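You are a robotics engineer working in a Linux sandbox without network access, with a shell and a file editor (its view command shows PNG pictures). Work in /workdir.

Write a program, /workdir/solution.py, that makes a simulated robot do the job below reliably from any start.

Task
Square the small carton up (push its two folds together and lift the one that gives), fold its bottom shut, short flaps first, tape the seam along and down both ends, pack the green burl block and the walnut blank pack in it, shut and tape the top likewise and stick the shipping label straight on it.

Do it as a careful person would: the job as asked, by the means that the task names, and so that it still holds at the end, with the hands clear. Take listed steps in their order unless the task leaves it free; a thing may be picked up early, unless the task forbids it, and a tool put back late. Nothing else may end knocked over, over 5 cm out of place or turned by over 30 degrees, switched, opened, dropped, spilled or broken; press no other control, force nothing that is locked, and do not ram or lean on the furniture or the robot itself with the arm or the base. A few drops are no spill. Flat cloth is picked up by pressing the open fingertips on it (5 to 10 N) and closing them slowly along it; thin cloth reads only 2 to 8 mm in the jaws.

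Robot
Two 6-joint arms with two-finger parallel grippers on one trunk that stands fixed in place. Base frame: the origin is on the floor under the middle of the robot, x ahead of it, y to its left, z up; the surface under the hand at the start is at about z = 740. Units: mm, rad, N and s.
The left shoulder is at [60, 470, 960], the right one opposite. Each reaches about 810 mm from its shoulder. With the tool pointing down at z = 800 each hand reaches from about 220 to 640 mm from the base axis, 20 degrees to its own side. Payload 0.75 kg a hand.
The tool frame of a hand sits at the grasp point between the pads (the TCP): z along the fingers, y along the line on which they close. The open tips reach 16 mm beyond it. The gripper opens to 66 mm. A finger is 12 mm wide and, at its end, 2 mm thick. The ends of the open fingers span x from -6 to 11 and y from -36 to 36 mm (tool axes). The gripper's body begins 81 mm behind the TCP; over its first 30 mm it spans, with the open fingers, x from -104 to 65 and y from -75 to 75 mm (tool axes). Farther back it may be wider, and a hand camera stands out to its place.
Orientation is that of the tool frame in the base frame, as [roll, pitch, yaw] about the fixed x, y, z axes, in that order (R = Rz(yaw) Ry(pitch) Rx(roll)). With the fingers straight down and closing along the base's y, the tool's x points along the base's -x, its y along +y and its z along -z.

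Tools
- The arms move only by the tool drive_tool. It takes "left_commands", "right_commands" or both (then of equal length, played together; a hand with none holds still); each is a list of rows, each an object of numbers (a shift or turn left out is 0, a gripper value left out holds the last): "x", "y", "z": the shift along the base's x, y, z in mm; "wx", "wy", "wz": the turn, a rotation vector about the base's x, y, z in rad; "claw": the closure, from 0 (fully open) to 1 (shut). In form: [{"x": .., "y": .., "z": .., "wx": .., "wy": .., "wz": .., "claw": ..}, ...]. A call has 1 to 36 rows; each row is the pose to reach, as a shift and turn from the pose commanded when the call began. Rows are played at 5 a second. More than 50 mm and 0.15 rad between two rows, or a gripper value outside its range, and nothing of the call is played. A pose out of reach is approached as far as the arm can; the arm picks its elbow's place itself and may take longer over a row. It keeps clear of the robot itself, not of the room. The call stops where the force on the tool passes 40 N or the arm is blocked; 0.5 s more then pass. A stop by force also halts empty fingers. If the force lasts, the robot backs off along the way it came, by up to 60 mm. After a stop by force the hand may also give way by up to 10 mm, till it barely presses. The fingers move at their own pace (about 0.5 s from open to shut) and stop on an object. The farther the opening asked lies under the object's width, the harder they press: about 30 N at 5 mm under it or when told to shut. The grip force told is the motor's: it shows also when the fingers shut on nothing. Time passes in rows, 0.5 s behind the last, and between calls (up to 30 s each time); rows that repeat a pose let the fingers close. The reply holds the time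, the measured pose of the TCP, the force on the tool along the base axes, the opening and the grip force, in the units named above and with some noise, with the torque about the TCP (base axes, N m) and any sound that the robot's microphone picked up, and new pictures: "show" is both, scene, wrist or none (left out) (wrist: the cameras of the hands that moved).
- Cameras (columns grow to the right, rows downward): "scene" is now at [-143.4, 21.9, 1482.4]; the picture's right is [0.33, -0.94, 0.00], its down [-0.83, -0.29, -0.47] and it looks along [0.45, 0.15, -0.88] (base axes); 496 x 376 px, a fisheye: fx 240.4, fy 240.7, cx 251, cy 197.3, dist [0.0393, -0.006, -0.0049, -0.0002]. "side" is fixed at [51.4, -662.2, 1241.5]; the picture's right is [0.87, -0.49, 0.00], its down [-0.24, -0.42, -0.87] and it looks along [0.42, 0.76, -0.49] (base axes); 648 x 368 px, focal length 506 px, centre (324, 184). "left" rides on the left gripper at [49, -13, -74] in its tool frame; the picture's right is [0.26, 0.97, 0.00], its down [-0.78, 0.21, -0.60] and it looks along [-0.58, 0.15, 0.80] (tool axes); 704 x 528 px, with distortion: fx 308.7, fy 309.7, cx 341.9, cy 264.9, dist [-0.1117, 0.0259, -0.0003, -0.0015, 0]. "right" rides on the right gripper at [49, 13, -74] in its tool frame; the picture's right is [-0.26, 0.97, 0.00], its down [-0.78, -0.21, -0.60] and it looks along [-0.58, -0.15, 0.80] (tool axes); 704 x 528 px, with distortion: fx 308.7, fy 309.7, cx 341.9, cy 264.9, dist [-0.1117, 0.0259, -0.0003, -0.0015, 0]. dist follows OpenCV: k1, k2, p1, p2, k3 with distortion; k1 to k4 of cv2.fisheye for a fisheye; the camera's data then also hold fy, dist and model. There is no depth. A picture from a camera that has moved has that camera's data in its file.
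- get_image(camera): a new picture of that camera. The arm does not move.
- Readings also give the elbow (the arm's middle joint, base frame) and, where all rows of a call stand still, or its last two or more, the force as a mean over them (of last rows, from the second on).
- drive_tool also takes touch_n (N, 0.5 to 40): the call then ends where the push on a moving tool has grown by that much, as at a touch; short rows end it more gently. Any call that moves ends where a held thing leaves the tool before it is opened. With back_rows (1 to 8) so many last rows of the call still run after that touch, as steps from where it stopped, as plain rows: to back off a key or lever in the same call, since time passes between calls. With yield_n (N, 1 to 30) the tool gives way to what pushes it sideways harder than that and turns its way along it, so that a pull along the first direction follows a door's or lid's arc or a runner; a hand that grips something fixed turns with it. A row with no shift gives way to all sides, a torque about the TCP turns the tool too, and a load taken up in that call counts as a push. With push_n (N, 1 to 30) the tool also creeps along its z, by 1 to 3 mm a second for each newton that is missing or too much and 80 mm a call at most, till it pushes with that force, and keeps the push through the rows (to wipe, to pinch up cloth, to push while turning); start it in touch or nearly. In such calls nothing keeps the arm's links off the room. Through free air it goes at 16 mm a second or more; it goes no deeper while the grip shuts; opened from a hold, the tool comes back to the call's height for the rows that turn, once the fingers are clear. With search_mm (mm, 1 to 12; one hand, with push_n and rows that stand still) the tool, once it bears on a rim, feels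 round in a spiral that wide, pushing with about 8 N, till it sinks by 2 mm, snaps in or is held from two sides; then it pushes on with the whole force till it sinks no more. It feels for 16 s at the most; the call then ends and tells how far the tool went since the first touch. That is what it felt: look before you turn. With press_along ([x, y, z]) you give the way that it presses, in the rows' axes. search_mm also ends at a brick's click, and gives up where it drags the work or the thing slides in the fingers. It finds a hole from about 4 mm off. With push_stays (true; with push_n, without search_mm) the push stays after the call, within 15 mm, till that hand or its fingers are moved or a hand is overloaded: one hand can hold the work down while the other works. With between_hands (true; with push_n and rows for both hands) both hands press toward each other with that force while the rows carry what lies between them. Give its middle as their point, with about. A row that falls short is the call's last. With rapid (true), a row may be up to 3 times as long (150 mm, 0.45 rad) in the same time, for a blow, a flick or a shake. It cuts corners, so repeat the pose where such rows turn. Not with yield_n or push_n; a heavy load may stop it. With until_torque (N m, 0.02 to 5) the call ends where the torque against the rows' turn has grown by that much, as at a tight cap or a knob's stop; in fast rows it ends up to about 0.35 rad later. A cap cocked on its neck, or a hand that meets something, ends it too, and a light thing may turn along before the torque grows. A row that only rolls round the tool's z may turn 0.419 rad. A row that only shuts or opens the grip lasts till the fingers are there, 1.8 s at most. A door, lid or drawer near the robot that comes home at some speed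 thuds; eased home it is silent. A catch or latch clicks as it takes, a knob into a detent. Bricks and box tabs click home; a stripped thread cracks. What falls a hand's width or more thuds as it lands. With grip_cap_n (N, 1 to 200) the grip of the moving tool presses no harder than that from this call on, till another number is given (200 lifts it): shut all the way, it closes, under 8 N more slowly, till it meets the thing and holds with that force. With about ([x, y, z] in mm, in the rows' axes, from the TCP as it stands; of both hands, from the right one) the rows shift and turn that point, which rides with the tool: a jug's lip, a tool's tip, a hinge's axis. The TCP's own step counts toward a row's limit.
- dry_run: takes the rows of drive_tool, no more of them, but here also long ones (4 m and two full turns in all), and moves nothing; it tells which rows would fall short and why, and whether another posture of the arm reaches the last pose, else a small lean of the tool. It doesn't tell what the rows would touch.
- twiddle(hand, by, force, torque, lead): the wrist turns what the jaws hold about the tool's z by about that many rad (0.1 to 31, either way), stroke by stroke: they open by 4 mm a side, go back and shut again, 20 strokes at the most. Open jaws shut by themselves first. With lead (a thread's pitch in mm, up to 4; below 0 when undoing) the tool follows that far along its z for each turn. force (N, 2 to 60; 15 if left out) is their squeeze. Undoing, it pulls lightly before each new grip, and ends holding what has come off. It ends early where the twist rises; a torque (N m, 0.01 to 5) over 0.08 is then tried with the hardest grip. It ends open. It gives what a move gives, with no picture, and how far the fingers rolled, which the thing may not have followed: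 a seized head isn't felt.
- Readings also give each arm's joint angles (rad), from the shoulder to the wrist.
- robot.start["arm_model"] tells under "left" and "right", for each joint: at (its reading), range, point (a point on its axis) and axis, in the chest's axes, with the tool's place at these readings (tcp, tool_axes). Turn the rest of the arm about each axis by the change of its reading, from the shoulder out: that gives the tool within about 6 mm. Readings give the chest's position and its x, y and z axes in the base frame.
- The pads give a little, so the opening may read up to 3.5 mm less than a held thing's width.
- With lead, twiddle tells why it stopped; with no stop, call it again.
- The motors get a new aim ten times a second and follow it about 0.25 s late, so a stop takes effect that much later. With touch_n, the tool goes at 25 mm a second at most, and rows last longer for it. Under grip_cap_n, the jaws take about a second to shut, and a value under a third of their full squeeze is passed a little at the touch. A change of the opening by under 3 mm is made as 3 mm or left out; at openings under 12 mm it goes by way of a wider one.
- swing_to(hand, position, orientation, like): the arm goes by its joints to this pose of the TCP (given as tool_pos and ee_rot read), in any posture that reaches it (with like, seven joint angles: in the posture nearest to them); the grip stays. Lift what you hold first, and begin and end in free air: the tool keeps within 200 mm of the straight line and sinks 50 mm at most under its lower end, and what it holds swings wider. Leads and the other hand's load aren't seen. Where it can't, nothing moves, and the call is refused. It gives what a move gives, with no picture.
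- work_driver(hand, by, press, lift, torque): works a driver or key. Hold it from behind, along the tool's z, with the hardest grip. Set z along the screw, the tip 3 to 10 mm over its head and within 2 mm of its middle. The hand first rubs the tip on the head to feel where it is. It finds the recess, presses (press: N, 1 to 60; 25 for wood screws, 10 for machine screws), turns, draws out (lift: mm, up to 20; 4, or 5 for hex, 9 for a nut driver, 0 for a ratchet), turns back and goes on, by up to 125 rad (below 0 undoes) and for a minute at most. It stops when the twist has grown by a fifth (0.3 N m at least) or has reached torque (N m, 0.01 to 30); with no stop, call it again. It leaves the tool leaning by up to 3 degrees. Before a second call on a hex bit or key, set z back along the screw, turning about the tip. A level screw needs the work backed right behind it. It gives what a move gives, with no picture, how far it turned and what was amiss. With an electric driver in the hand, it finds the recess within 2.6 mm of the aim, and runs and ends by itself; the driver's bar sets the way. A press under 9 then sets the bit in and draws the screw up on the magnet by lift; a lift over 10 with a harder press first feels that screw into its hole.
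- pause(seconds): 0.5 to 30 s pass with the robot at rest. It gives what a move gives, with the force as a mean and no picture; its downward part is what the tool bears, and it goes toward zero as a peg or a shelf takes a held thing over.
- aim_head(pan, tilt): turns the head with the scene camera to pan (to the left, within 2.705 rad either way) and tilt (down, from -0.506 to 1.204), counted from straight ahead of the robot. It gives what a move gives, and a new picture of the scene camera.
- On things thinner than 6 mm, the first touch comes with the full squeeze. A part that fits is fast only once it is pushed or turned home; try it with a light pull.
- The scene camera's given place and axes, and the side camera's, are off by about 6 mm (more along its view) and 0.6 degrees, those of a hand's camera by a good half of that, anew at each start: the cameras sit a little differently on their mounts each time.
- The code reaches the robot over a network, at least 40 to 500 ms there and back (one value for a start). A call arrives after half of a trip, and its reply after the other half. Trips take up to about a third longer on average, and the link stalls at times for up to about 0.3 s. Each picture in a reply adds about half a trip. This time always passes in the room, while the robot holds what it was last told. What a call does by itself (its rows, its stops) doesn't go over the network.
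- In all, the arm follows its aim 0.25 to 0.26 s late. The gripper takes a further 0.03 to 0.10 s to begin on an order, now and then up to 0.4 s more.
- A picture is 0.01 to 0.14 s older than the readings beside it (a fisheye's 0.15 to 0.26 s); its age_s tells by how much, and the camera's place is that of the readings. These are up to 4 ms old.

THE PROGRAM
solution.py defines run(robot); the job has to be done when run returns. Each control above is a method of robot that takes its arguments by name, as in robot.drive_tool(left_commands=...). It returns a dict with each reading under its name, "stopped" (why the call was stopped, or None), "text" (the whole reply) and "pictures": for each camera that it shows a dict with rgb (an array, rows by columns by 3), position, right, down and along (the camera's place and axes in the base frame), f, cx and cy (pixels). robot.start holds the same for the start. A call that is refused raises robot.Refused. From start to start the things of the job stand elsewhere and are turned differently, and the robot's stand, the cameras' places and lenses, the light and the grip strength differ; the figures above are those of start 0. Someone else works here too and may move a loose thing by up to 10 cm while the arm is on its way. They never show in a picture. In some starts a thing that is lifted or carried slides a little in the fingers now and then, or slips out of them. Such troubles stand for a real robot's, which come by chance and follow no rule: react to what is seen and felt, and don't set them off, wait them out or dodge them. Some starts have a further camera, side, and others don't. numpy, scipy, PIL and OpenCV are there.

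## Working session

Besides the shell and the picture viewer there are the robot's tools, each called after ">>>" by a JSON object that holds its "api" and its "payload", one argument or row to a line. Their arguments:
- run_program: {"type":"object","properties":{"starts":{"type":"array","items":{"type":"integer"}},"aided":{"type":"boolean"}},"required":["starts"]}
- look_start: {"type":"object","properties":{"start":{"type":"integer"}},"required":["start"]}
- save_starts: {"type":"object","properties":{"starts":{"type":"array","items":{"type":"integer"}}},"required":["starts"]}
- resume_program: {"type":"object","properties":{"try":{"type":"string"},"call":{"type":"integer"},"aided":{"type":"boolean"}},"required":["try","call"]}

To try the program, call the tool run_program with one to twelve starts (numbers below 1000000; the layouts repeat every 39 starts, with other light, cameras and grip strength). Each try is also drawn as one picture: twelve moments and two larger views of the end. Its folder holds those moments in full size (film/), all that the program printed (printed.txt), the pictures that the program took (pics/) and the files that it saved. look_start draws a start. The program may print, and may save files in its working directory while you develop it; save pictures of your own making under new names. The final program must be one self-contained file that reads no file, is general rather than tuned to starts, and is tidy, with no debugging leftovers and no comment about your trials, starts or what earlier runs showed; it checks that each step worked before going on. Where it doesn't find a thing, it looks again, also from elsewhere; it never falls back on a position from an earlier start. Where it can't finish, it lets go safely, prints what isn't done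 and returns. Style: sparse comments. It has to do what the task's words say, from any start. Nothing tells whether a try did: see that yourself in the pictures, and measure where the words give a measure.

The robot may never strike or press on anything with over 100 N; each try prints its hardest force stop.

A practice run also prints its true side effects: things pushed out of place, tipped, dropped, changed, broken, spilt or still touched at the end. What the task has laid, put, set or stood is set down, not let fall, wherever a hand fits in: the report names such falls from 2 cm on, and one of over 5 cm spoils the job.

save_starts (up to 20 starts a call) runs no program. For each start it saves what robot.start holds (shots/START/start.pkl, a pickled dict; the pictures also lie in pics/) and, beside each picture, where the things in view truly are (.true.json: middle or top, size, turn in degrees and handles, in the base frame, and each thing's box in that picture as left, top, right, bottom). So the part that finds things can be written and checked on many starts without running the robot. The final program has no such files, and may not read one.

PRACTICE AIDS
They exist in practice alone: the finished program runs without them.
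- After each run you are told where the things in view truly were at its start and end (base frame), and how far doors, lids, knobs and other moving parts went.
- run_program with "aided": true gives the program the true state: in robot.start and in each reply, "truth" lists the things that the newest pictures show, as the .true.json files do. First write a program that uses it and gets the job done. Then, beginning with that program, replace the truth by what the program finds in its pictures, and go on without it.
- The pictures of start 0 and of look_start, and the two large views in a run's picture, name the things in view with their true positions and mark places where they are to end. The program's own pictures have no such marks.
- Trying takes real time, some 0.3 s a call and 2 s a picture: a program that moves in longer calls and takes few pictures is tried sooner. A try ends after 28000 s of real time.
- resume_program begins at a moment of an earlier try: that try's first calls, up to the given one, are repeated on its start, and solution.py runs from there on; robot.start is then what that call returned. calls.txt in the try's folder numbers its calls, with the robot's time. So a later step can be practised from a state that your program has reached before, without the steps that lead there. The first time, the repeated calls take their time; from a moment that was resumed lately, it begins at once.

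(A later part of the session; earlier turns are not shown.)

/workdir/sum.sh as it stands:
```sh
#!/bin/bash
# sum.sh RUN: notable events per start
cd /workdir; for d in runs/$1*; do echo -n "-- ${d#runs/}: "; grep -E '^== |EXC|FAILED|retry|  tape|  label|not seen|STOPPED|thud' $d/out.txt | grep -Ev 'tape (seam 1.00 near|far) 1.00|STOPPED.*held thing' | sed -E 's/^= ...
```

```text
truly, at the start (base frame, mm): small carton middle [415.0, -138.0, 742.0], turned -77.0 degrees; green burl block middle [321.0, 84.0, 757.0], turned -152.0 degrees; small carton inside top [372.0, -148.0, 818.0], turned -77.0 degrees; walnut blank pack middle [351.0, 203.0, 751.0], turned -30.0 degrees; shipping label middle [606.0, 128.0, 815.0], turned -85.0 degrees; small carton front bottom flap middle [329.0, -158.0, 742.0], turned to 0.0 degrees (shut 90.0, open 0.0); small carton left bottom flap middle [325.0, -123.0, 748.0], turned to 0.0 degrees (shut 90.0, open 0.0); small carton left wall middle [407.0, -104.0, 748.0], turned to 2.0 degrees (shut 90.0, open 0.0); small carton back bottom flap middle [363.0, -304.0, 751.0], turned to 0.0 degrees (shut 90.0, open 0.0); small carton back wall middle [449.0, -284.0, 751.0], turned to 178.0 degrees (shut 90.0, open 0.0); small carton left top flap middle [490.0, -84.0, 748.0], turned to 0.0 degrees (shut 90.0, open 0.0); small carton front top flap middle [502.0, -118.0, 742.0], turned to 0.0 degrees (shut 90.0, open 0.0); small carton back top flap middle [536.0, -264.0, 751.0], turned to 0.0 degrees (shut 90.0, open 0.0); maple pen blank middle [347.0, 365.0, 785.0], turned -90.0 degrees; blue sealing ring middle [281.0, 381.0, 767.0], turned -90.0 degrees; maple pen blank middle [347.0, 410.0, 785.0], turned -90.0 degrees
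truly, at the end (base frame, mm): small carton middle [323.0, -153.0, 792.0], turned 147.0 degrees; green burl block middle [360.0, -88.0, 760.0], turned -123.0 degrees; small carton inside top [364.0, -89.0, 748.0], turned 147.0 degrees; walnut blank pack middle [360.0, -89.0, 788.0], turned -123.0 degrees; shipping label middle [341.0, -113.0, 845.0], turned -123.0 degrees; maple pen blank middle [347.0, 455.0, 785.0], turned -90.0 degrees; black dial gauge middle [347.0, 600.0, 787.0], turned -90.0 degrees; wide steel washer middle [281.0, 549.0, 767.0], turned -90.0 degrees; maple pen blank middle [347.0, 410.0, 785.0], turned -90.0 degrees; inlet valve middle [342.0, 542.0, 774.0], turned -90.0 degrees; push-in hose tail middle [347.0, 498.0, 769.0], turned -90.0 degrees; maple pen blank middle [347.0, 365.0, 785.0], turned -90.0 degrees; wide steel washer middle [281.0, 605.0, 767.0], turned -90.0 degrees; fittings board middle [315.0, 490.0, 755.0], turned -90.0 degrees; red tape gun middle [411.0, -493.0, 769.0], turned -17.0 degrees; chamber lid middle [512.0, 530.0, 760.0], turned -90.0 degrees
truly, parts that move: small carton front bottom flap turns from 90 (shut) to 0 (open) degrees: 0 at the start, -3.7 to 90.5 on the way, 90 at the end; small carton left bottom flap turns from 90 (shut) to 0 (open) degrees: 0 at the start, 0 to 142.8 on the way, 89.7 at the end; small carton left wall turns from 90 (shut) to 0 (open) degrees: 2 at the start, 2 to 135 on the way, 89.5 at the end; small carton back bottom flap turns from 90 (shut) to 0 (open) degrees: 0 at the start, -2.8 to 90.5 on the way, 90 at the end; small carton back wall turns from 90 (shut) to 0 (open) degrees: 178 at the start, 45 to 178 on the way, 90.5 at the end; small carton left top flap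 turns from 90 (shut) to 0 (open) degrees: 0 at the start, 0 to 146.2 on the way, 94.2 at the end; small carton front top flap turns from 90 (shut) to 0 (open) degrees: 0 at the start, -72.3 to 90.8 on the way, 90.6 at the end; small carton back top flap turns from 90 (shut) to 0 (open) degrees: 0 at the start, -48.8 to 90.7 on the way, 90.5 at the end

start 1049: the program ran to its end; ended at 974 s after 445 calls; force stops 0; side effects: none; picture: runs/099_start1049/film.png
truly, at the start (base frame, mm): green burl block middle [396.0, -19.0, 757.0], turned 98.0 degrees; small carton inside top [483.0, -211.0, 818.0], turned -119.0 degrees; walnut blank pack middle [357.0, 135.0, 751.0], turned 6.0 degrees; shipping label middle [513.0, 1.0, 815.0], turned -117.0 degrees; small carton back bottom flap middle [371.0, -321.0, 751.0], turned to 0.0 degrees (shut 90.0, open 0.0); small carton back wall middle [449.0, -364.0, 751.0], turned to 178.0 degrees (shut 90.0, open 0.0); small carton right bottom flap middle [358.0, -353.0, 744.0], turned to -0.0 degrees (shut 90.0, open 0.0); small carton back top flap middle [526.0, -407.0, 751.0], turned to 0.0 degrees (shut 90.0, open 0.0); small carton front bottom flap middle [444.0, -190.0, 742.0], turned to 0.0 degrees (shut 90.0, open 0.0); maple pen blank middle [397.0, 215.0, 785.0], turned -90.0 degrees; blue sealing ring middle [331.0, 231.0, 767.0], turned -90.0 degrees; small carton left bottom flap middle [465.0, -161.0, 748.0], turned to 0.0 degrees (shut 90.0, open 0.0); small carton left wall middle [539.0, -202.0, 748.0], turned to 2.0 degrees (shut 90.0, open 0.0); small carton front top flap middle [600.0, -276.0, 742.0], turned to 0.0 degrees (shut 90.0, open 0.0); maple pen blank middle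 [397.0, 260.0, 785.0], turned -90.0 degrees; small carton left top flap middle [613.0, -244.0, 748.0], turned to 0.0 degrees (shut 90.0, open 0.0)
truly, at the end (base frame, mm): small carton middle [322.0, -161.0, 792.0], turned 149.0 degrees; green burl block middle [366.0, -99.0, 766.0], turned 53.0 degrees; small carton inside top [361.0, -96.0, 748.0], turned 149.0 degrees; walnut blank pack middle [366.0, -100.0, 799.0], turned 54.0 degrees; shipping label middle [348.0, -122.0, 845.0], turned -121.0 degrees; black dial gauge middle [397.0, 450.0, 787.0], turned -90.0 degrees; inlet valve middle [392.0, 392.0, 774.0], turned -90.0 degrees; maple pen blank middle [397.0, 305.0, 785.0], turned -90.0 degrees; blue sealing ring middle [331.0, 287.0, 767.0], turned -90.0 degrees; fittings board middle [365.0, 340.0, 755.0], turned -90.0 degrees; maple pen blank middle [397.0, 260.0, 785.0], turned -90.0 degrees; blue sealing ring middle [331.0, 231.0, 767.0], turned -90.0 degrees; red tape gun middle [468.0, -618.0, 769.0], turned 8.0 degrees
truly, parts that move: small carton back bottom flap turns from 90 (shut) to 0 (open) degrees: 0 at the start, -1.4 to 90.5 on the way, 90 at the end; small carton back wall turns from 90 (shut) to 0 (open) degrees: 178 at the start, 45 to 178 on the way, 89.4 at the end; small carton right bottom flap turns from 90 (shut) to 0 (open) degrees: -0 at the start, -0 to 145.5 on the way, 89.7 at the end; small carton back top flap turns from 90 (shut) to 0 (open) degrees: 0 at the start, -38 to 90.3 on the way, 90.2 at the end; small carton front bottom flap turns from 90 (shut) to 0 (open) degrees: 0 at the start, -1.4 to 90.6 on the way, 90 at the end; small carton left bottom flap turns from 90 (shut) to 0 (open) degrees: 0 at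 the start, 0 to 143.7 on the way, 89.7 at the end; small carton left wall turns from 90 (shut) to 0 (open) degrees: 2 at the start, 2 to 135 on the way, 90.6 at the end; small carton front top flap turns from 90 (shut) to 0 (open) degrees: 0 at the start, -74.4 to 90.8 on the way, 90.5 at the end

start 1050: the program ran to its end; ended at 972 s after 422 calls; force stops 0; side effects: none; picture: runs/099_start1050/film.png
truly, at the start (base frame, mm): small carton middle [482.0, -85.0, 742.0], turned -98.0 degrees; green burl block middle [354.0, 90.0, 757.0], turned 72.0 degrees; small carton inside top [437.0, -79.0, 818.0], turned -98.0 degrees; walnut blank pack middle [302.0, 256.0, 751.0], turned 79.0 degrees; shipping label middle [547.0, 172.0, 815.0], turned -103.0 degrees; maple pen blank middle [347.0, 365.0, 785.0], turned -90.0 degrees; small carton front bottom flap middle [394.0, -72.0, 742.0], turned to 0.0 degrees (shut 90.0, open 0.0); small carton back bottom flap middle [373.0, -221.0, 751.0], turned to 0.0 degrees (shut 90.0, open 0.0); small carton left bottom flap middle [402.0, -38.0, 748.0], turned to 0.0 degrees (shut 90.0, open 0.0); maple pen blank middle [347.0, 410.0, 785.0], turned -90.0 degrees; blue sealing ring middle [281.0, 381.0, 767.0], turned -90.0 degrees; small carton back wall middle [461.0, -233.0, 751.0], turned to 178.0 degrees (shut 90.0, open 0.0); small carton left wall middle [487.0, -50.0, 748.0], turned to 2.0 degrees (shut 90.0, open 0.0); label feeder middle [572.0, 166.0, 777.0], turned -103.0 degrees; maple pen blank middle [347.0, 455.0, 785.0], turned -90.0 degrees; blue sealing ring middle [281.0, 437.0, 767.0], turned -90.0 degrees
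truly, at the end (base frame, mm): small carton middle [324.0, -153.0, 792.0], turned 148.0 degrees; green burl block middle [364.0, -85.0, 760.0], turned 59.0 degrees; small carton inside top [366.0, -88.0, 748.0], turned 148.0 degrees; walnut blank pack middle [364.0, -85.0, 788.0], turned 59.0 degrees; shipping label middle [345.0, -108.0, 845.0], turned -122.0 degrees; maple pen blank middle [347.0, 455.0, 785.0], turned -90.0 degrees; black dial gauge middle [347.0, 600.0, 787.0], turned -90.0 degrees; maple pen blank middle [347.0, 410.0, 785.0], turned -90.0 degrees; inlet valve middle [342.0, 542.0, 774.0], turned -90.0 degrees; push-in hose tail middle [347.0, 498.0, 769.0], turned -90.0 degrees; blue sealing ring middle [281.0, 381.0, 767.0], turned -90.0 degrees; maple pen blank middle [347.0, 365.0, 785.0], turned -90.0 degrees; fittings board middle [315.0, 490.0, 755.0], turned -90.0 degrees; red tape gun middle [446.0, -515.0, 769.0], turned -19.0 degrees; chamber lid middle [512.0, 530.0, 760.0], turned -90.0 degrees
truly, parts that move: small carton front bottom flap turns from 90 (shut) to 0 (open) degrees: 0 at the start, -5.1 to 90.4 on the way, 90 at the end; small carton back bottom flap turns from 90 (shut) to 0 (open) degrees: 0 at the start, -3.2 to 90.4 on the way, 90 at the end; small carton left bottom flap turns from 90 (shut) to 0 (open) degrees: 0 at the start, 0 to 143.1 on the way, 89.7 at the end; small carton back wall turns from 90 (shut) to 0 (open) degrees: 178 at the start, 45 to 178 on the way, 91.6 at the end; small carton left wall turns from 90 (shut) to 0 (open) degrees: 2 at the start, 2 to 135 on the way, 88.4 at the end; small carton left top flap turns from 90 (shut) to 0 (open) degrees: 0 at the start, 0 to 146.3 on the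 way, 90 at the end; small carton front top flap turns from 90 (shut) to 0 (open) degrees: 0 at the start, -74.9 to 90.7 on the way, 90.3 at the end; small carton back top flap turns from 90 (shut) to 0 (open) degrees: 0 at the start, -39.7 to 90.5 on the way, 90 at the end

start 1032: the program ran to its end; ended at 821 s after 393 calls; force stops 0; side effects: none; picture: runs/099_start1032/film.png
truly, at the start (base frame, mm): small carton middle [420.0, -44.0, 742.0], turned -97.0 degrees; green burl block middle [379.0, 191.0, 757.0], turned 52.0 degrees; small carton inside top [376.0, -39.0, 818.0], turned -97.0 degrees; walnut blank pack middle [374.0, 304.0, 751.0], turned 178.0 degrees; shipping label middle [561.0, 253.0, 815.0], turned -127.0 degrees; small carton front bottom flap middle [332.0, -34.0, 742.0], turned to 0.0 degrees (shut 90.0, open 0.0); small carton left bottom flap middle [340.0, 1.0, 748.0], turned to 0.0 degrees (shut 90.0, open 0.0); small carton back bottom flap middle [314.0, -182.0, 751.0], turned to 0.0 degrees (shut 90.0, open 0.0); small carton left wall middle [424.0, -10.0, 748.0], turned to 2.0 degrees (shut 90.0, open 0.0); small carton back wall middle [402.0, -193.0, 751.0], turned to 178.0 degrees (shut 90.0, open 0.0); maple pen blank middle [397.0, 415.0, 785.0], turned -90.0 degrees; blue sealing ring middle [331.0, 431.0, 767.0], turned -90.0 degrees; maple pen blank middle [397.0, 460.0, 785.0], turned -90.0 degrees; label feeder middle [582.0, 238.0, 777.0], turned -127.0 degrees; small carton left top flap middle [509.0, -20.0, 748.0], turned to 0.0 degrees (shut 90.0, open 0.0); small carton front top flap middle [508.0, -55.0, 742.0], turned to 0.0 degrees (shut 90.0, open 0.0)
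truly, at the end (base frame, mm): small carton middle [329.0, -155.0, 792.0], turned 147.0 degrees; green burl block middle [367.0, -89.0, 760.0], turned 57.0 degrees; walnut blank pack middle [363.0, -94.0, 788.0], turned -124.0 degrees; shipping label middle [350.0, -118.0, 845.0], turned -125.0 degrees; maple pen blank middle [397.0, 505.0, 785.0], turned -90.0 degrees; maple pen blank middle [397.0, 460.0, 785.0], turned -90.0 degrees; maple pen blank middle [397.0, 415.0, 785.0], turned -90.0 degrees; wide steel washer middle [331.0, 599.0, 767.0], turned -90.0 degrees; push-in hose tail middle [397.0, 548.0, 769.0], turned -90.0 degrees; inlet valve middle [392.0, 592.0, 774.0], turned -90.0 degrees; fittings board middle [365.0, 540.0, 755.0], turned -90.0 degrees; black dial gauge middle [397.0, 650.0, 787.0], turned -90.0 degrees; wide steel washer middle [331.0, 655.0, 767.0], turned -90.0 degrees; red tape gun middle [466.0, -446.0, 769.0], turned 6.0 degrees
truly, parts that move: small carton front bottom flap turns from 90 (shut) to 0 (open) degrees: 0 at the start, -1.2 to 90.5 on the way, 90 at the end; small carton left bottom flap turns from 90 (shut) to 0 (open) degrees: 0 at the start, 0 to 143.1 on the way, 89.7 at the end; small carton back bottom flap turns from 90 (shut) to 0 (open) degrees: 0 at the start, -0.5 to 90.4 on the way, 90 at the end; small carton left wall turns from 90 (shut) to 0 (open) degrees: 2 at the start, 2 to 135 on the way, 88.2 at the end; small carton back wall turns from 90 (shut) to 0 (open) degrees: 178 at the start, 45 to 178 on the way, 91.8 at the end; small carton left top flap turns from 90 (shut) to 0 (open) degrees: 0 at the start, 0 to 146.2 on the way, 91.6 at the end; small carton front top flap turns from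 90 (shut) to 0 (open) degrees: 0 at the start, -75.4 to 90.6 on the way, 90.4 at the end; small carton back top flap turns from 90 (shut) to 0 (open) degrees: 0 at the start, -37.9 to 90.4 on the way, 90.3 at the end

start 1062: the program ran to its end; ended at 948 s after 434 calls; force stops 0; side effects: none; picture: runs/099_start1062/film.png
truly, at the start (base frame, mm): small carton middle [465.0, -133.0, 742.0], turned -106.0 degrees; green burl block middle [395.0, 119.0, 757.0], turned -73.0 degrees; small carton inside top [422.0, -121.0, 818.0], turned -106.0 degrees; walnut blank pack middle [518.0, 152.0, 751.0], turned -67.0 degrees; shipping label middle [635.0, 156.0, 815.0], turned -78.0 degrees; small carton front bottom flap middle [380.0, -110.0, 742.0], turned to 0.0 degrees (shut 90.0, open 0.0); small carton left bottom flap middle [393.0, -77.0, 748.0], turned to 0.0 degrees (shut 90.0, open 0.0); maple pen blank middle [447.0, 365.0, 785.0], turned -90.0 degrees; small carton back bottom flap middle [339.0, -254.0, 751.0], turned to 0.0 degrees (shut 90.0, open 0.0); blue sealing ring middle [381.0, 381.0, 767.0], turned -90.0 degrees; small carton left wall middle [475.0, -100.0, 748.0], turned to 2.0 degrees (shut 90.0, open 0.0); maple pen blank middle [447.0, 410.0, 785.0], turned -90.0 degrees; small carton back wall middle [425.0, -278.0, 751.0], turned to 178.0 degrees (shut 90.0, open 0.0); blue sealing ring middle [381.0, 437.0, 767.0], turned -90.0 degrees; maple pen blank middle [447.0, 455.0, 785.0], turned -90.0 degrees; small carton left top flap middle [556.0, -122.0, 748.0], turned to 0.0 degrees (shut 90.0, open 0.0)
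truly, at the end (base frame, mm): small carton middle [365.0, -150.0, 792.0], turned 149.0 degrees; green burl block middle [402.0, -84.0, 760.0], turned -121.0 degrees; small carton inside top [405.0, -85.0, 748.0], turned 149.0 degrees; walnut blank pack middle [401.0, -88.0, 788.0], turned -121.0 degrees; shipping label middle [388.0, -116.0, 845.0], turned -121.0 degrees; maple pen blank middle [447.0, 455.0, 785.0], turned -90.0 degrees; black dial gauge middle [447.0, 600.0, 787.0], turned -90.0 degrees; maple pen blank middle [447.0, 410.0, 785.0], turned -90.0 degrees; inlet valve middle [442.0, 542.0, 774.0], turned -90.0 degrees; fittings board middle [415.0, 490.0, 755.0], turned -90.0 degrees; maple pen blank middle [447.0, 365.0, 785.0], turned -90.0 degrees
truly, parts that move: small carton front bottom flap turns from 90 (shut) to 0 (open) degrees: 0 at the start, -5.5 to 90.4 on the way, 90 at the end; small carton left bottom flap turns from 90 (shut) to 0 (open) degrees: 0 at the start, 0 to 143 on the way, 89.7 at the end; small carton back bottom flap turns from 90 (shut) to 0 (open) degrees: 0 at the start, -2.7 to 90.3 on the way, 90 at the end; small carton left wall turns from 90 (shut) to 0 (open) degrees: 2 at the start, 2 to 135 on the way, 91.5 at the end; small carton back wall turns from 90 (shut) to 0 (open) degrees: 178 at the start, 45 to 178 on the way, 88.5 at the end; small carton left top flap turns from 90 (shut) to 0 (open) degrees: 0 at the start, 0 to 145.4 on the way, 90.1 at the end; small carton front top flap turns from 90 (shut) to 0 (open) degrees: 0 at the start, -75.8 to 90.4 on the way, 90.3 at the end; small carton back top flap turns from 90 (shut) to 0 (open) degrees: 0 at the start, -39.2 to 90.4 on the way, 90.3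 at the end

start 1061: the program ran to its end; ended at 890 s after 404 calls; force stops 0; side effects: none; picture: runs/099_start1061/film.png
truly, at the start (base frame, mm): small carton middle [445.0, -85.0, 742.0], turned -90.0 degrees; green burl block middle [348.0, 107.0, 757.0], turned 173.0 degrees; small carton inside top [400.0, -85.0, 818.0], turned -90.0 degrees; walnut blank pack middle [347.0, 234.0, 751.0], turned -1.0 degrees; shipping label middle [555.0, 190.0, 815.0], turned -90.0 degrees; maple pen blank middle [397.0, 365.0, 785.0], turned -90.0 degrees; maple pen blank middle [397.0, 410.0, 785.0], turned -90.0 degrees; small carton back bottom flap middle [356.0, -235.0, 751.0], turned to 0.0 degrees (shut 90.0, open 0.0); small carton back wall middle [445.0, -235.0, 751.0], turned to 178.0 degrees (shut 90.0, open 0.0); label feeder middle [581.0, 190.0, 777.0], turned -90.0 degrees; small carton front bottom flap middle [356.0, -85.0, 742.0], turned to 0.0 degrees (shut 90.0, open 0.0); maple pen blank middle [397.0, 455.0, 785.0], turned -90.0 degrees; small carton left bottom flap middle [360.0, -50.0, 748.0], turned to 0.0 degrees (shut 90.0, open 0.0); small carton right bottom flap middle [360.0, -270.0, 744.0], turned to -0.0 degrees (shut 90.0, open 0.0); small carton left wall middle [445.0, -50.0, 748.0], turned to 2.0 degrees (shut 90.0, open 0.0); small carton right wall middle [445.0, -270.0, 744.0], turned to 2.0 degrees (shut 90.0, open 0.0)
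truly, at the end (base frame, mm): small carton middle [326.0, -153.0, 792.0], turned 148.0 degrees; green burl block middle [366.0, -86.0, 760.0], turned -121.0 degrees; small carton inside top [367.0, -89.0, 748.0], turned 148.0 degrees; walnut blank pack middle [363.0, -90.0, 788.0], turned 57.0 degrees; shipping label middle [348.0, -113.0, 845.0], turned -121.0 degrees; maple pen blank middle [397.0, 455.0, 785.0], turned -90.0 degrees; black dial gauge middle [397.0, 600.0, 787.0], turned -90.0 degrees; maple pen blank middle [397.0, 410.0, 785.0], turned -90.0 degrees; inlet valve middle [392.0, 542.0, 774.0], turned -90.0 degrees; maple pen blank middle [397.0, 365.0, 785.0], turned -90.0 degrees; fittings board middle [365.0, 490.0, 755.0], turned -90.0 degrees; red tape gun middle [473.0, -498.0, 769.0], turned 5.0 degrees
truly, parts that move: small carton back bottom flap turns from 90 (shut) to 0 (open) degrees: 0 at the start, -0.8 to 90.5 on the way, 90 at the end; small carton back wall turns from 90 (shut) to 0 (open) degrees: 178 at the start, 45 to 178 on the way, 91 at the end; small carton front bottom flap turns from 90 (shut) to 0 (open) degrees: 0 at the start, -0.3 to 90.5 on the way, 90 at the end; small carton left bottom flap turns from 90 (shut) to 0 (open) degrees: 0 at the start, 0 to 143.9 on the way, 89.7 at the end; small carton right bottom flap turns from 90 (shut) to 0 (open) degrees: -0 at the start, -0 to 145.5 on the way, 89.7 at the end; small carton left wall turns from 90 (shut) to 0 (open) degrees: 2 at the start, 2 to 135 on the way, 89 at the end; small carton right wall turns from 90 (shut) to 0 (open) degrees: 2 at the start, 2 to 135 on the way, 89 at the end; small carton left top flap turns from 90 (shut) to 0 (open)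 degrees: 0 at the start, 0 to 146.3 on the way, 92.5 at the end

start 1074: the program ran to its end; ended at 928 s after 431 calls; force stops 0; side effects: none; picture: runs/099_start1074/film.png
truly, at the start (base frame, mm): small carton middle [489.0, -68.0, 742.0], turned -92.0 degrees; green burl block middle [350.0, 142.0, 757.0], turned 14.0 degrees; small carton inside top [444.0, -66.0, 818.0], turned -92.0 degrees; walnut blank pack middle [345.0, 288.0, 751.0], turned 140.0 degrees; shipping label middle [514.0, 223.0, 815.0], turned -88.0 degrees; label feeder middle [540.0, 224.0, 777.0], turned -88.0 degrees; maple pen blank middle [397.0, 415.0, 785.0], turned -90.0 degrees; blue sealing ring middle [331.0, 431.0, 767.0], turned -90.0 degrees; maple pen blank middle [397.0, 460.0, 785.0], turned -90.0 degrees; small carton left bottom flap middle [406.0, -29.0, 748.0], turned to 0.0 degrees (shut 90.0, open 0.0); small carton front bottom flap middle [400.0, -64.0, 742.0], turned to 0.0 degrees (shut 90.0, open 0.0); blue sealing ring middle [331.0, 487.0, 767.0], turned -90.0 degrees; small carton left wall middle [490.0, -33.0, 748.0], turned to 2.0 degrees (shut 90.0, open 0.0); maple pen blank middle [397.0, 505.0, 785.0], turned -90.0 degrees; small carton back bottom flap middle [394.0, -214.0, 751.0], turned to 0.0 degrees (shut 90.0, open 0.0); small carton left top flap middle [575.0, -36.0, 748.0], turned to 0.0 degrees (shut 90.0, open 0.0)
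truly, at the end (base frame, mm): small carton middle [324.0, -157.0, 792.0], turned 146.0 degrees; green burl block middle [362.0, -92.0, 760.0], turned 54.0 degrees; small carton inside top [366.0, -93.0, 748.0], turned 146.0 degrees; walnut blank pack middle [367.0, -88.0, 788.0], turned 56.0 degrees; shipping label middle [345.0, -113.0, 845.0], turned -123.0 degrees; maple pen blank middle [397.0, 505.0, 785.0], turned -90.0 degrees; maple pen blank middle [397.0, 460.0, 785.0], turned -90.0 degrees; maple pen blank middle [397.0, 415.0, 785.0], turned -90.0 degrees; inlet valve middle [392.0, 592.0, 774.0], turned -90.0 degrees; black dial gauge middle [397.0, 650.0, 787.0], turned -90.0 degrees; fittings board middle [365.0, 540.0, 755.0], turned -90.0 degrees
truly, parts that move: small carton left bottom flap turns from 90 (shut) to 0 (open) degrees: 0 at the start, 0 to 142.9 on the way, 89.7 at the end; small carton front bottom flap turns from 90 (shut) to 0 (open) degrees: 0 at the start, -1.4 to 90.4 on the way, 90 at the end; small carton left wall turns from 90 (shut) to 0 (open) degrees: 2 at the start, 2 to 135 on the way, 89.6 at the end; small carton back bottom flap turns from 90 (shut) to 0 (open) degrees: 0 at the start, -1.4 to 90.4 on the way, 90 at the end; small carton left top flap turns from 90 (shut) to 0 (open) degrees: 0 at the start, -0.2 to 145.8 on the way, 92.5 at the end; small carton front top flap turns from 90 (shut) to 0 (open) degrees: 0 at the start, -73.5 to 90.6 on the way, 90.5 at the end; small carton back wall turns from 90 (shut) to 0 (open) degrees: 178 at the start, 45 to 178 on the way, 90.4 at the end; small carton back top flap turns from 90 (shut) to 0 (open) degrees: 0 at the start, -36.8 to 90.6 on the way, 90.4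 at the end

start 1082: the program ran to its end; ended at 845 s after 391 calls; force stops 0; side effects: none; picture: runs/099_start1082/film.png
truly, at the start (base frame, mm): small carton middle [403.0, -51.0, 742.0], turned -85.0 degrees; green burl block middle [364.0, 122.0, 757.0], turned -173.0 degrees; small carton inside top [359.0, -54.0, 818.0], turned -85.0 degrees; walnut blank pack middle [393.0, 247.0, 751.0], turned -29.0 degrees; shipping label middle [555.0, 140.0, 815.0], turned -96.0 degrees; small carton back bottom flap middle [327.0, -207.0, 751.0], turned to 0.0 degrees (shut 90.0, open 0.0); small carton front bottom flap middle [315.0, -58.0, 742.0], turned to 0.0 degrees (shut 90.0, open 0.0); small carton left bottom flap middle [316.0, -23.0, 748.0], turned to 0.0 degrees (shut 90.0, open 0.0); small carton back wall middle [416.0, -200.0, 751.0], turned to 178.0 degrees (shut 90.0, open 0.0); small carton right bottom flap middle [334.0, -242.0, 744.0], turned to -0.0 degrees (shut 90.0, open 0.0); small carton left wall middle [401.0, -16.0, 748.0], turned to 2.0 degrees (shut 90.0, open 0.0); small carton right wall middle [418.0, -235.0, 744.0], turned to 2.0 degrees (shut 90.0, open 0.0); maple pen blank middle [397.0, 365.0, 785.0], turned -90.0 degrees; small carton back top flap middle [504.0, -193.0, 751.0], turned to 0.0 degrees (shut 90.0, open 0.0); small carton front top flap middle [492.0, -44.0, 742.0], turned to 0.0 degrees (shut 90.0, open 0.0); blue sealing ring middle [331.0, 381.0, 767.0], turned -90.0 degrees
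truly, at the end (base frame, mm): small carton middle [325.0, -159.0, 792.0], turned 147.0 degrees; green burl block middle [364.0, -97.0, 760.0], turned -124.0 degrees; small carton inside top [368.0, -95.0, 748.0], turned 147.0 degrees; walnut blank pack middle [363.0, -97.0, 788.0], turned -124.0 degrees; shipping label middle [351.0, -121.0, 845.0], turned -124.0 degrees; maple pen blank middle [397.0, 455.0, 785.0], turned -90.0 degrees; black dial gauge middle [397.0, 600.0, 787.0], turned -90.0 degrees; maple pen blank middle [397.0, 410.0, 785.0], turned -90.0 degrees; inlet valve middle [392.0, 542.0, 774.0], turned -90.0 degrees; maple pen blank middle [397.0, 365.0, 785.0], turned -90.0 degrees; fittings board middle [365.0, 490.0, 755.0], turned -90.0 degrees; red tape gun middle [454.0, -512.0, 769.0], turned 22.0 degrees
truly, parts that move: small carton back bottom flap turns from 90 (shut) to 0 (open) degrees: 0 at the start, 0 to 90.8 on the way, 90 at the end; small carton front bottom flap turns from 90 (shut) to 0 (open) degrees: 0 at the start, 0 to 90.9 on the way, 90 at the end; small carton left bottom flap turns from 90 (shut) to 0 (open) degrees: 0 at the start, 0 to 145.1 on the way, 89.7 at the end; small carton back wall turns from 90 (shut) to 0 (open) degrees: 178 at the start, 45 to 178 on the way, 89.9 at the end; small carton right bottom flap turns from 90 (shut) to 0 (open) degrees: -0 at the start, -0 to 146.4 on the way, 89.7 at the end; small carton left wall turns from 90 (shut) to 0 (open) degrees: 2 at the start, 2 to 135 on the way, 90.1 at the end; small carton right wall turns from 90 (shut) to 0 (open) degrees: 2 at the start, 2 to 135 on the way, 90.1 at the end; small carton back top flap turns from 90 (shut) to 0 (open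) degrees: 0 at the start, -39.1 to 90.9 on the way, 90.7 at the end

start 1071: the program ran to its end; ended at 860 s after 388 calls; force stops 0; side effects: none; picture: runs/099_start1071/film.png
truly, at the start (base frame, mm): small carton middle [420.0, -44.0, 742.0], turned -97.0 degrees; green burl block middle [379.0, 191.0, 757.0], turned 52.0 degrees; small carton inside top [376.0, -39.0, 818.0], turned -97.0 degrees; walnut blank pack middle [374.0, 304.0, 751.0], turned 178.0 degrees; shipping label middle [561.0, 253.0, 815.0], turned -127.0 degrees; maple pen blank middle [397.0, 415.0, 785.0], turned -90.0 degrees; blue sealing ring middle [331.0, 431.0, 767.0], turned -90.0 degrees; maple pen blank middle [397.0, 460.0, 785.0], turned -90.0 degrees; small carton left bottom flap middle [340.0, 1.0, 748.0], turned to 0.0 degrees (shut 90.0, open 0.0); small carton front bottom flap middle [332.0, -34.0, 742.0], turned to 0.0 degrees (shut 90.0, open 0.0); small carton left wall middle [424.0, -10.0, 748.0], turned to 2.0 degrees (shut 90.0, open 0.0); maple pen blank middle [397.0, 505.0, 785.0], turned -90.0 degrees; blue sealing ring middle [331.0, 487.0, 767.0], turned -90.0 degrees; small carton back bottom flap middle [314.0, -182.0, 751.0], turned to 0.0 degrees (shut 90.0, open 0.0); small carton back wall middle [402.0, -193.0, 751.0], turned to 178.0 degrees (shut 90.0, open 0.0); label feeder middle [582.0, 238.0, 777.0], turned -127.0 degrees
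truly, at the end (base frame, mm): small carton middle [324.0, -152.0, 792.0], turned 147.0 degrees; green burl block middle [361.0, -88.0, 760.0], turned 58.0 degrees; small carton inside top [366.0, -88.0, 748.0], turned 147.0 degrees; walnut blank pack middle [360.0, -95.0, 788.0], turned -124.0 degrees; shipping label middle [340.0, -111.0, 845.0], turned -123.0 degrees; maple pen blank middle [397.0, 505.0, 785.0], turned -90.0 degrees; maple pen blank middle [397.0, 460.0, 785.0], turned -90.0 degrees; maple pen blank middle [397.0, 415.0, 785.0], turned -90.0 degrees; push-in hose tail middle [397.0, 548.0, 769.0], turned -90.0 degrees; inlet valve middle [392.0, 592.0, 774.0], turned -90.0 degrees; black dial gauge middle [397.0, 650.0, 787.0], turned -90.0 degrees; fittings board middle [365.0, 540.0, 755.0], turned -90.0 degrees; red tape gun middle [463.0, -449.0, 769.0], turned 6.0 degrees
truly, parts that move: small carton left bottom flap turns from 90 (shut) to 0 (open) degrees: 0 at the start, 0 to 143.4 on the way, 89.7 at the end; small carton front bottom flap turns from 90 (shut) to 0 (open) degrees: 0 at the start, -0.3 to 90.8 on the way, 90 at the end; small carton left wall turns from 90 (shut) to 0 (open) degrees: 2 at the start, 2 to 135 on the way, 90.1 at the end; small carton back bottom flap turns from 90 (shut) to 0 (open) degrees: 0 at the start, -0.1 to 90.7 on the way, 90 at the end; small carton back wall turns from 90 (shut) to 0 (open) degrees: 178 at the start, 45 to 178 on the way, 89.9 at the end; small carton left top flap turns from 90 (shut) to 0 (open) degrees: 0 at the start, 0 to 145.5 on the way, 95.3 at the end; small carton front top flap turns from 90 (shut) to 0 (open) degrees: 0 at the start, -73.7 to 90.9 on the way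, 90.7 at the end; small carton back top flap turns from 90 (shut) to 0 (open) degrees: 0 at the start, -40.5 to 90.9 on the way, 90.6 at the end
```

```bash
cd /workdir; ./sum.sh 099; python3 q78.py 099; cat q78.py
```

```text
-- 099_start1032: #10;label [0 -4] -0.2;== END t=821 ?;
-- 099_start1045: #7;[251] STOPPED (left hand): the force on the tool passed its limit ;retry: (left hand): the force on the tool passed its limit at 43 N (th;[258] STOPPED (left hand): the force on the tool passed its limit ;retry: (left hand): the force on the tool passed its limit at 48 N (th;[274] STOPPED (left hand): the force on the tool passed its limit ;retry: (left hand): the force on the tool passed its limit at 49 N (th;[281] STOPPED (left hand): the force on the tool passed its limit ;retry: (left hand): the force on the tool passed its limit at 46 N (th;FAILED: (left hand): the force on the tool passed its limit at 46 N (t;[311] STOPPED (left hand): the force on the tool passed its limit ;retry: (left hand): the force on the tool passed its limit at 53 N (th;[318] STOPPED (left hand): the force on the tool passed its limit ;retry: (left hand): the force on the tool passed its limit at 57 N (th;[325] STOPPED (left hand): the force on the tool passed its limit ;retry: (left hand): the force on the tool passed its limit at 58 N (th;#10;label [0 2] 0.2;== END t=1143 ?;
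-- 099_start1046: #10;label [-2 1] 1.0;== END t=951 ?;
-- 099_start1047: #10;label [-11 -3] 0.4;== END t=905 ?;
-- 099_start1048: #10;label [-5 -3] -0.1;== END t=801 ?;
-- 099_start1049: #1;retry: the block isn't in the hand;#10;label [0 -2] -0.2;== END t=974 ?;
-- 099_start1050: #9;retry: the right hand lost what it held;#10;label [-4 3] 1.0;== END t=971 ?;
-- 099_start1061: #10;label [0 1] 1.3;== END t=889 ?;
-- 099_start1062: #5;[211] heard: thud;FAILED: the right hand lost what it held;#10;label [0 -8] -0.0;== END t=948 ?;
-- 099_start1071: #10;label [-11 -5] 0.1;== END t=860 ?;
-- 099_start1074: #2;[78] STOPPED (right hand): the arm was blocked (hand on something ;FAILED: (right hand): the arm was blocked (hand on something outside);;FAILED: the carton slid away;#10;label [-6 3] 1.3;== END t=927 ?;
-- 099_start1082: #10;label [0 0] -0.0;== END t=845 ?;
from rl import *
import sys,re
ims=[]
def unwrap(v,rgb,rim,s,sc):
    ys=np.arange(-60,60,1.); zs=np.arange(30,-100,-1.)
    Y_,Z_=np.meshgrid(ys,zs)
    P=np.stack([s*(LONG/2+CARD-np.maximum(Z_,0)),s*Y_,np.minimum(Z_,0)+CARD],-1)
    px=((v.project(apply(rim,P))+0.25*(sc>1))*sc).astype(np.float32)
    im=cv2.remap(rgb,px,None,cv2.INTER_CUBIC).astype(float); im[30:]*=150/im[40:120,10:110,0].mean()
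    im=Image.fromarray(im.clip(0,255).astype(np.uint8)); d=ImageDraw.Draw(im)
    for z in (0,-25,-50,-75): d.line([0,30-z,8,30-z],fill=(0,255,255))
    return im
for d in sorted(glob.glob('runs/%s*'%sys.argv[1])):
    run=d[5:]; s=open(f'{d}/out.txt').read()
    for m in re.finditer(r'\[(\d+) t\d+\] see (\w+) \[(.*?)\] .*\n  tape (.*)\n  tape far',s):
        n=int(m[1]); box=Carton('on flaps' if m[2]=='flaps' else 'on bottom',[float(x) for x in m[3].split()])
        fs={e['n']:f for f,e,*_ in frames(run,'right')}
        for k,v,tr,rig in views(run,'right',n,n+5): ims.append(tag(unwrap(v,np.array(Image.open(fs[k]).convert('RGB')),box.rim,1,2),run[9:]+' far '+m[2]))
        for k,v,tr,rig in views(run,'scene',n,n): ims.append(tag(unwrap(v,v.rgb,box.rim,-1,1),'near'))
sheet(ims,8)
```

View /workdir/v/m.png

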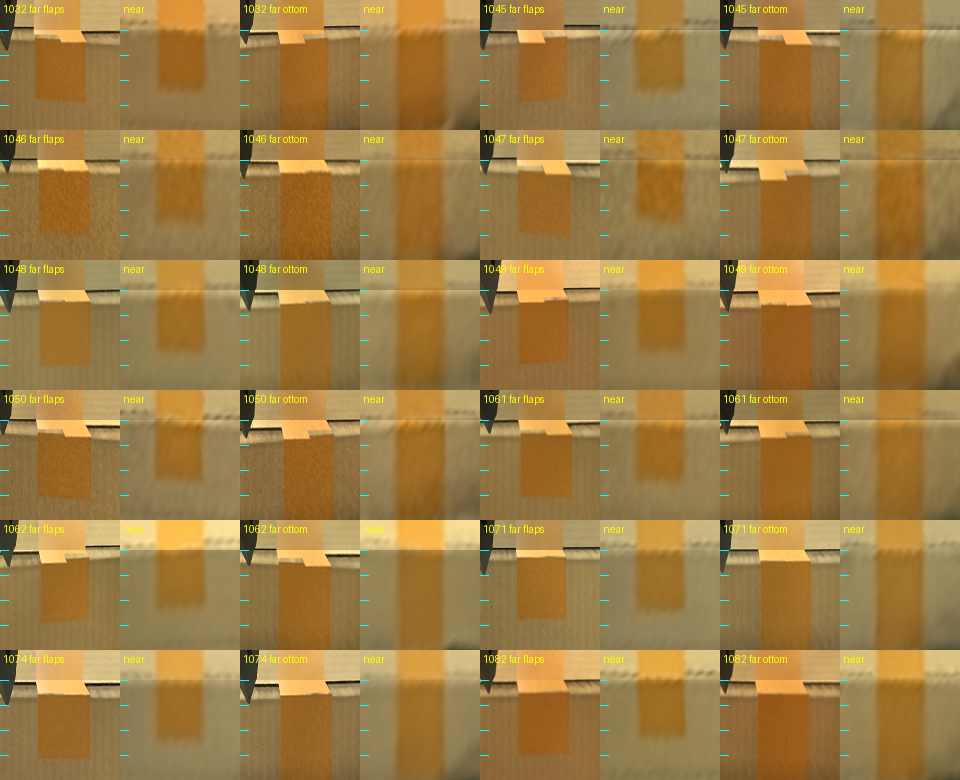

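```bash
cd /workdir && sed -n '/^== 7/,/^== 8/p' runs/099_start1045/out.txt | cut -c1-170 | head -70; grep calibrated runs/099_start1045/out.txt; python3 q84.py 099_start1045/left:250,257,273,280,310,317,324,331 099_start1045/scene:248,255,329; cat q84.py
```

```text
== 7 pack the blocks: call 209 t=486
[213 t500] see ottom [394 -162 -1 92 0 -37 -2 -53 -2] 0.76 true ?
[217 t513] flap | L e[-2 1 2] F[1 0 1] g44 | R e[1 0 -3] F[-2 0 0] g3 
[219 t516] green [364 136 740] y2 true -; walnu [365 277 740] y30 true -;
[220 t516] green [364 136 740] y2 true -; walnu [365 277 740] y30 true -;
   block shows [100 100]
[227 t535] lifted L [314 136 867] g44 - -
[230 t542] see ottom [365 -50 3 92 0 -36 -11 -57 -1] 0.69 true ?
[233 t551] down | L e[-2 -1 0] F[-4 6 3] g44 | R e[1 -1 -3] F[0 -1 0] g3 
[235 t557] packed L [360 40 952] g63 - -
[238 t565] walnu [364 276 740] y30 true -;
[239 t565] walnu [364 276 740] y30 true -;
   block shows [100 100]
[248 t586] walnu [349 272 740] y31 true -;
   block shows [100 100]
  [251] STOPPED stopped in row 13 (left hand): the force on the tool passed its limit 
  retry: stopped in row 13 (left hand): the force on the tool passed its limit at 43 N (the readings are from after the stop); the commanded pose is now the measured one
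[255 t603] walnu [405 329 740] y32 true -;
   block shows [75 67]
  [258] STOPPED stopped in row 13 (left hand): the force on the tool passed its limit 
  retry: stopped in row 13 (left hand): the force on the tool passed its limit at 48 N (the readings are from after the stop); the commanded pose is now the measured one
[262 t626] walnu [405 329 740] y32 true -;
   block shows [100 100]
[271 t647] walnu [392 324 740] y34 true -;
   block shows [75 67]
  [274] STOPPED stopped in row 13 (left hand): the force on the tool passed its limit 
  retry: stopped in row 13 (left hand): the force on the tool passed its limit at 49 N (the readings are from after the stop); the commanded pose is now the measured one
[278 t670] walnu [392 325 740] y34 true -;
   block shows [75 67]
  [281] STOPPED stopped in row 13 (left hand): the force on the tool passed its limit 
  retry: stopped in row 13 (left hand): the force on the tool passed its limit at 46 N (the readings are from after the stop); the commanded pose is now the measured one
  FAILED: stopped in row 13 (left hand): the force on the tool passed its limit at 46 N (the readings are from after the stop); the commanded pose is now the measured one
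[291 t704] see ottom [394 -182 0 92 0 -35 -1 -20 1] 0.83 true ?
   inside walnut blank pack 0.00
[298 t724] see ottom [391 -164 1 92 0 -41 -1 -61 1] 0.79 true ?
[302 t737] flap | L e[-2 0 3] F[1 0 1] g44 | R e[1 -1 -3] F[0 -2 3] g3 
[304 t740] walnu [391 325 740] y35 true -;
[305 t740] walnu [392 324 740] y33 true -;
   block shows [40 67]
[309 t756] walnu [392 324 740] y34 true -;
  [311] STOPPED stopped in row 13 (left hand): the force on the tool passed its limit 
  retry: stopped in row 13 (left hand): the force on the tool passed its limit at 53 N (the readings are from after the stop); the commanded pose is now the measured one
[315 t776] walnu [392 324 740] y34 true -;
   block shows [80 67]
  [318] STOPPED stopped in row 13 (left hand): the force on the tool passed its limit 
  retry: stopped in row 13 (left hand): the force on the tool passed its limit at 57 N (the readings are from after the stop); the commanded pose is now the measured one
[322 t797] walnu [392 324 740] y34 true -;
   block shows [80 67]
  [325] STOPPED stopped in row 13 (left hand): the force on the tool passed its limit 
  retry: stopped in row 13 (left hand): the force on the tool passed its limit at 58 N (the readings are from after the stop); the commanded pose is now the measured one
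[329 t819] walnu [392 324 740] y34 true -;
   block shows [75 67]
[335 t835] lifted L [346 309 869] g44 - -
[337 t838] see ottom [363 -53 2 91 0 -39 -12 -61 1] 0.70 true ?
[340 t849] down | L e[-3 -3 2] F[0 0 3] g43 | R e[1 -3 -1] F[1 -1 0] g3 
[342 t855] packed L [361 37 952] g62 - -
[345 t862] see ottom [363 -81 -32 91 0 -39 1 -55 0] 0.73 true ?
[348 t866] see ottom [360 -83 -32 92 0 -39 -4 -52 1] 0.74 true ?
== 8 fold the top shut: call 348 t=866
  calibrated left [-0.2  0.8  0.   0.9 -2.   1.1] [-1.2  3.8  9.7] [ 1.8 -1.3 -1.9] [34 29 46 35 41] [40 43 52 40 52]
  calibrated right [ 0.7 -0.2  0.1  0.8 -0.   3.9] [ 8.  -6.1  0.3] [1.9 0.7 4.2] [62 45 52 33 56] [71 48 59 38 72]
from rl import *
import sys
# q84.py RUN/cam:n,n ... : pictures by call number from several runs
ims=[]
for a in sys.argv[1:]:
    run,r=a.split('/'); cam,ns=r.split(':'); F={e['n']:f for f,e,*_ in frames(run,cam)}
    for n in map(int,ns.split(',')):
        k=min(F,key=lambda k:abs(k-n)); im=Image.open(F[k]).convert('RGB')
        ims.append(tag((im.crop((130,120,410,330)) if cam=='scene' else im).resize((480,360),Image.BICUBIC),'%s %s %d'%(run[-4:],cam,k)))
sheet(ims,3)
```

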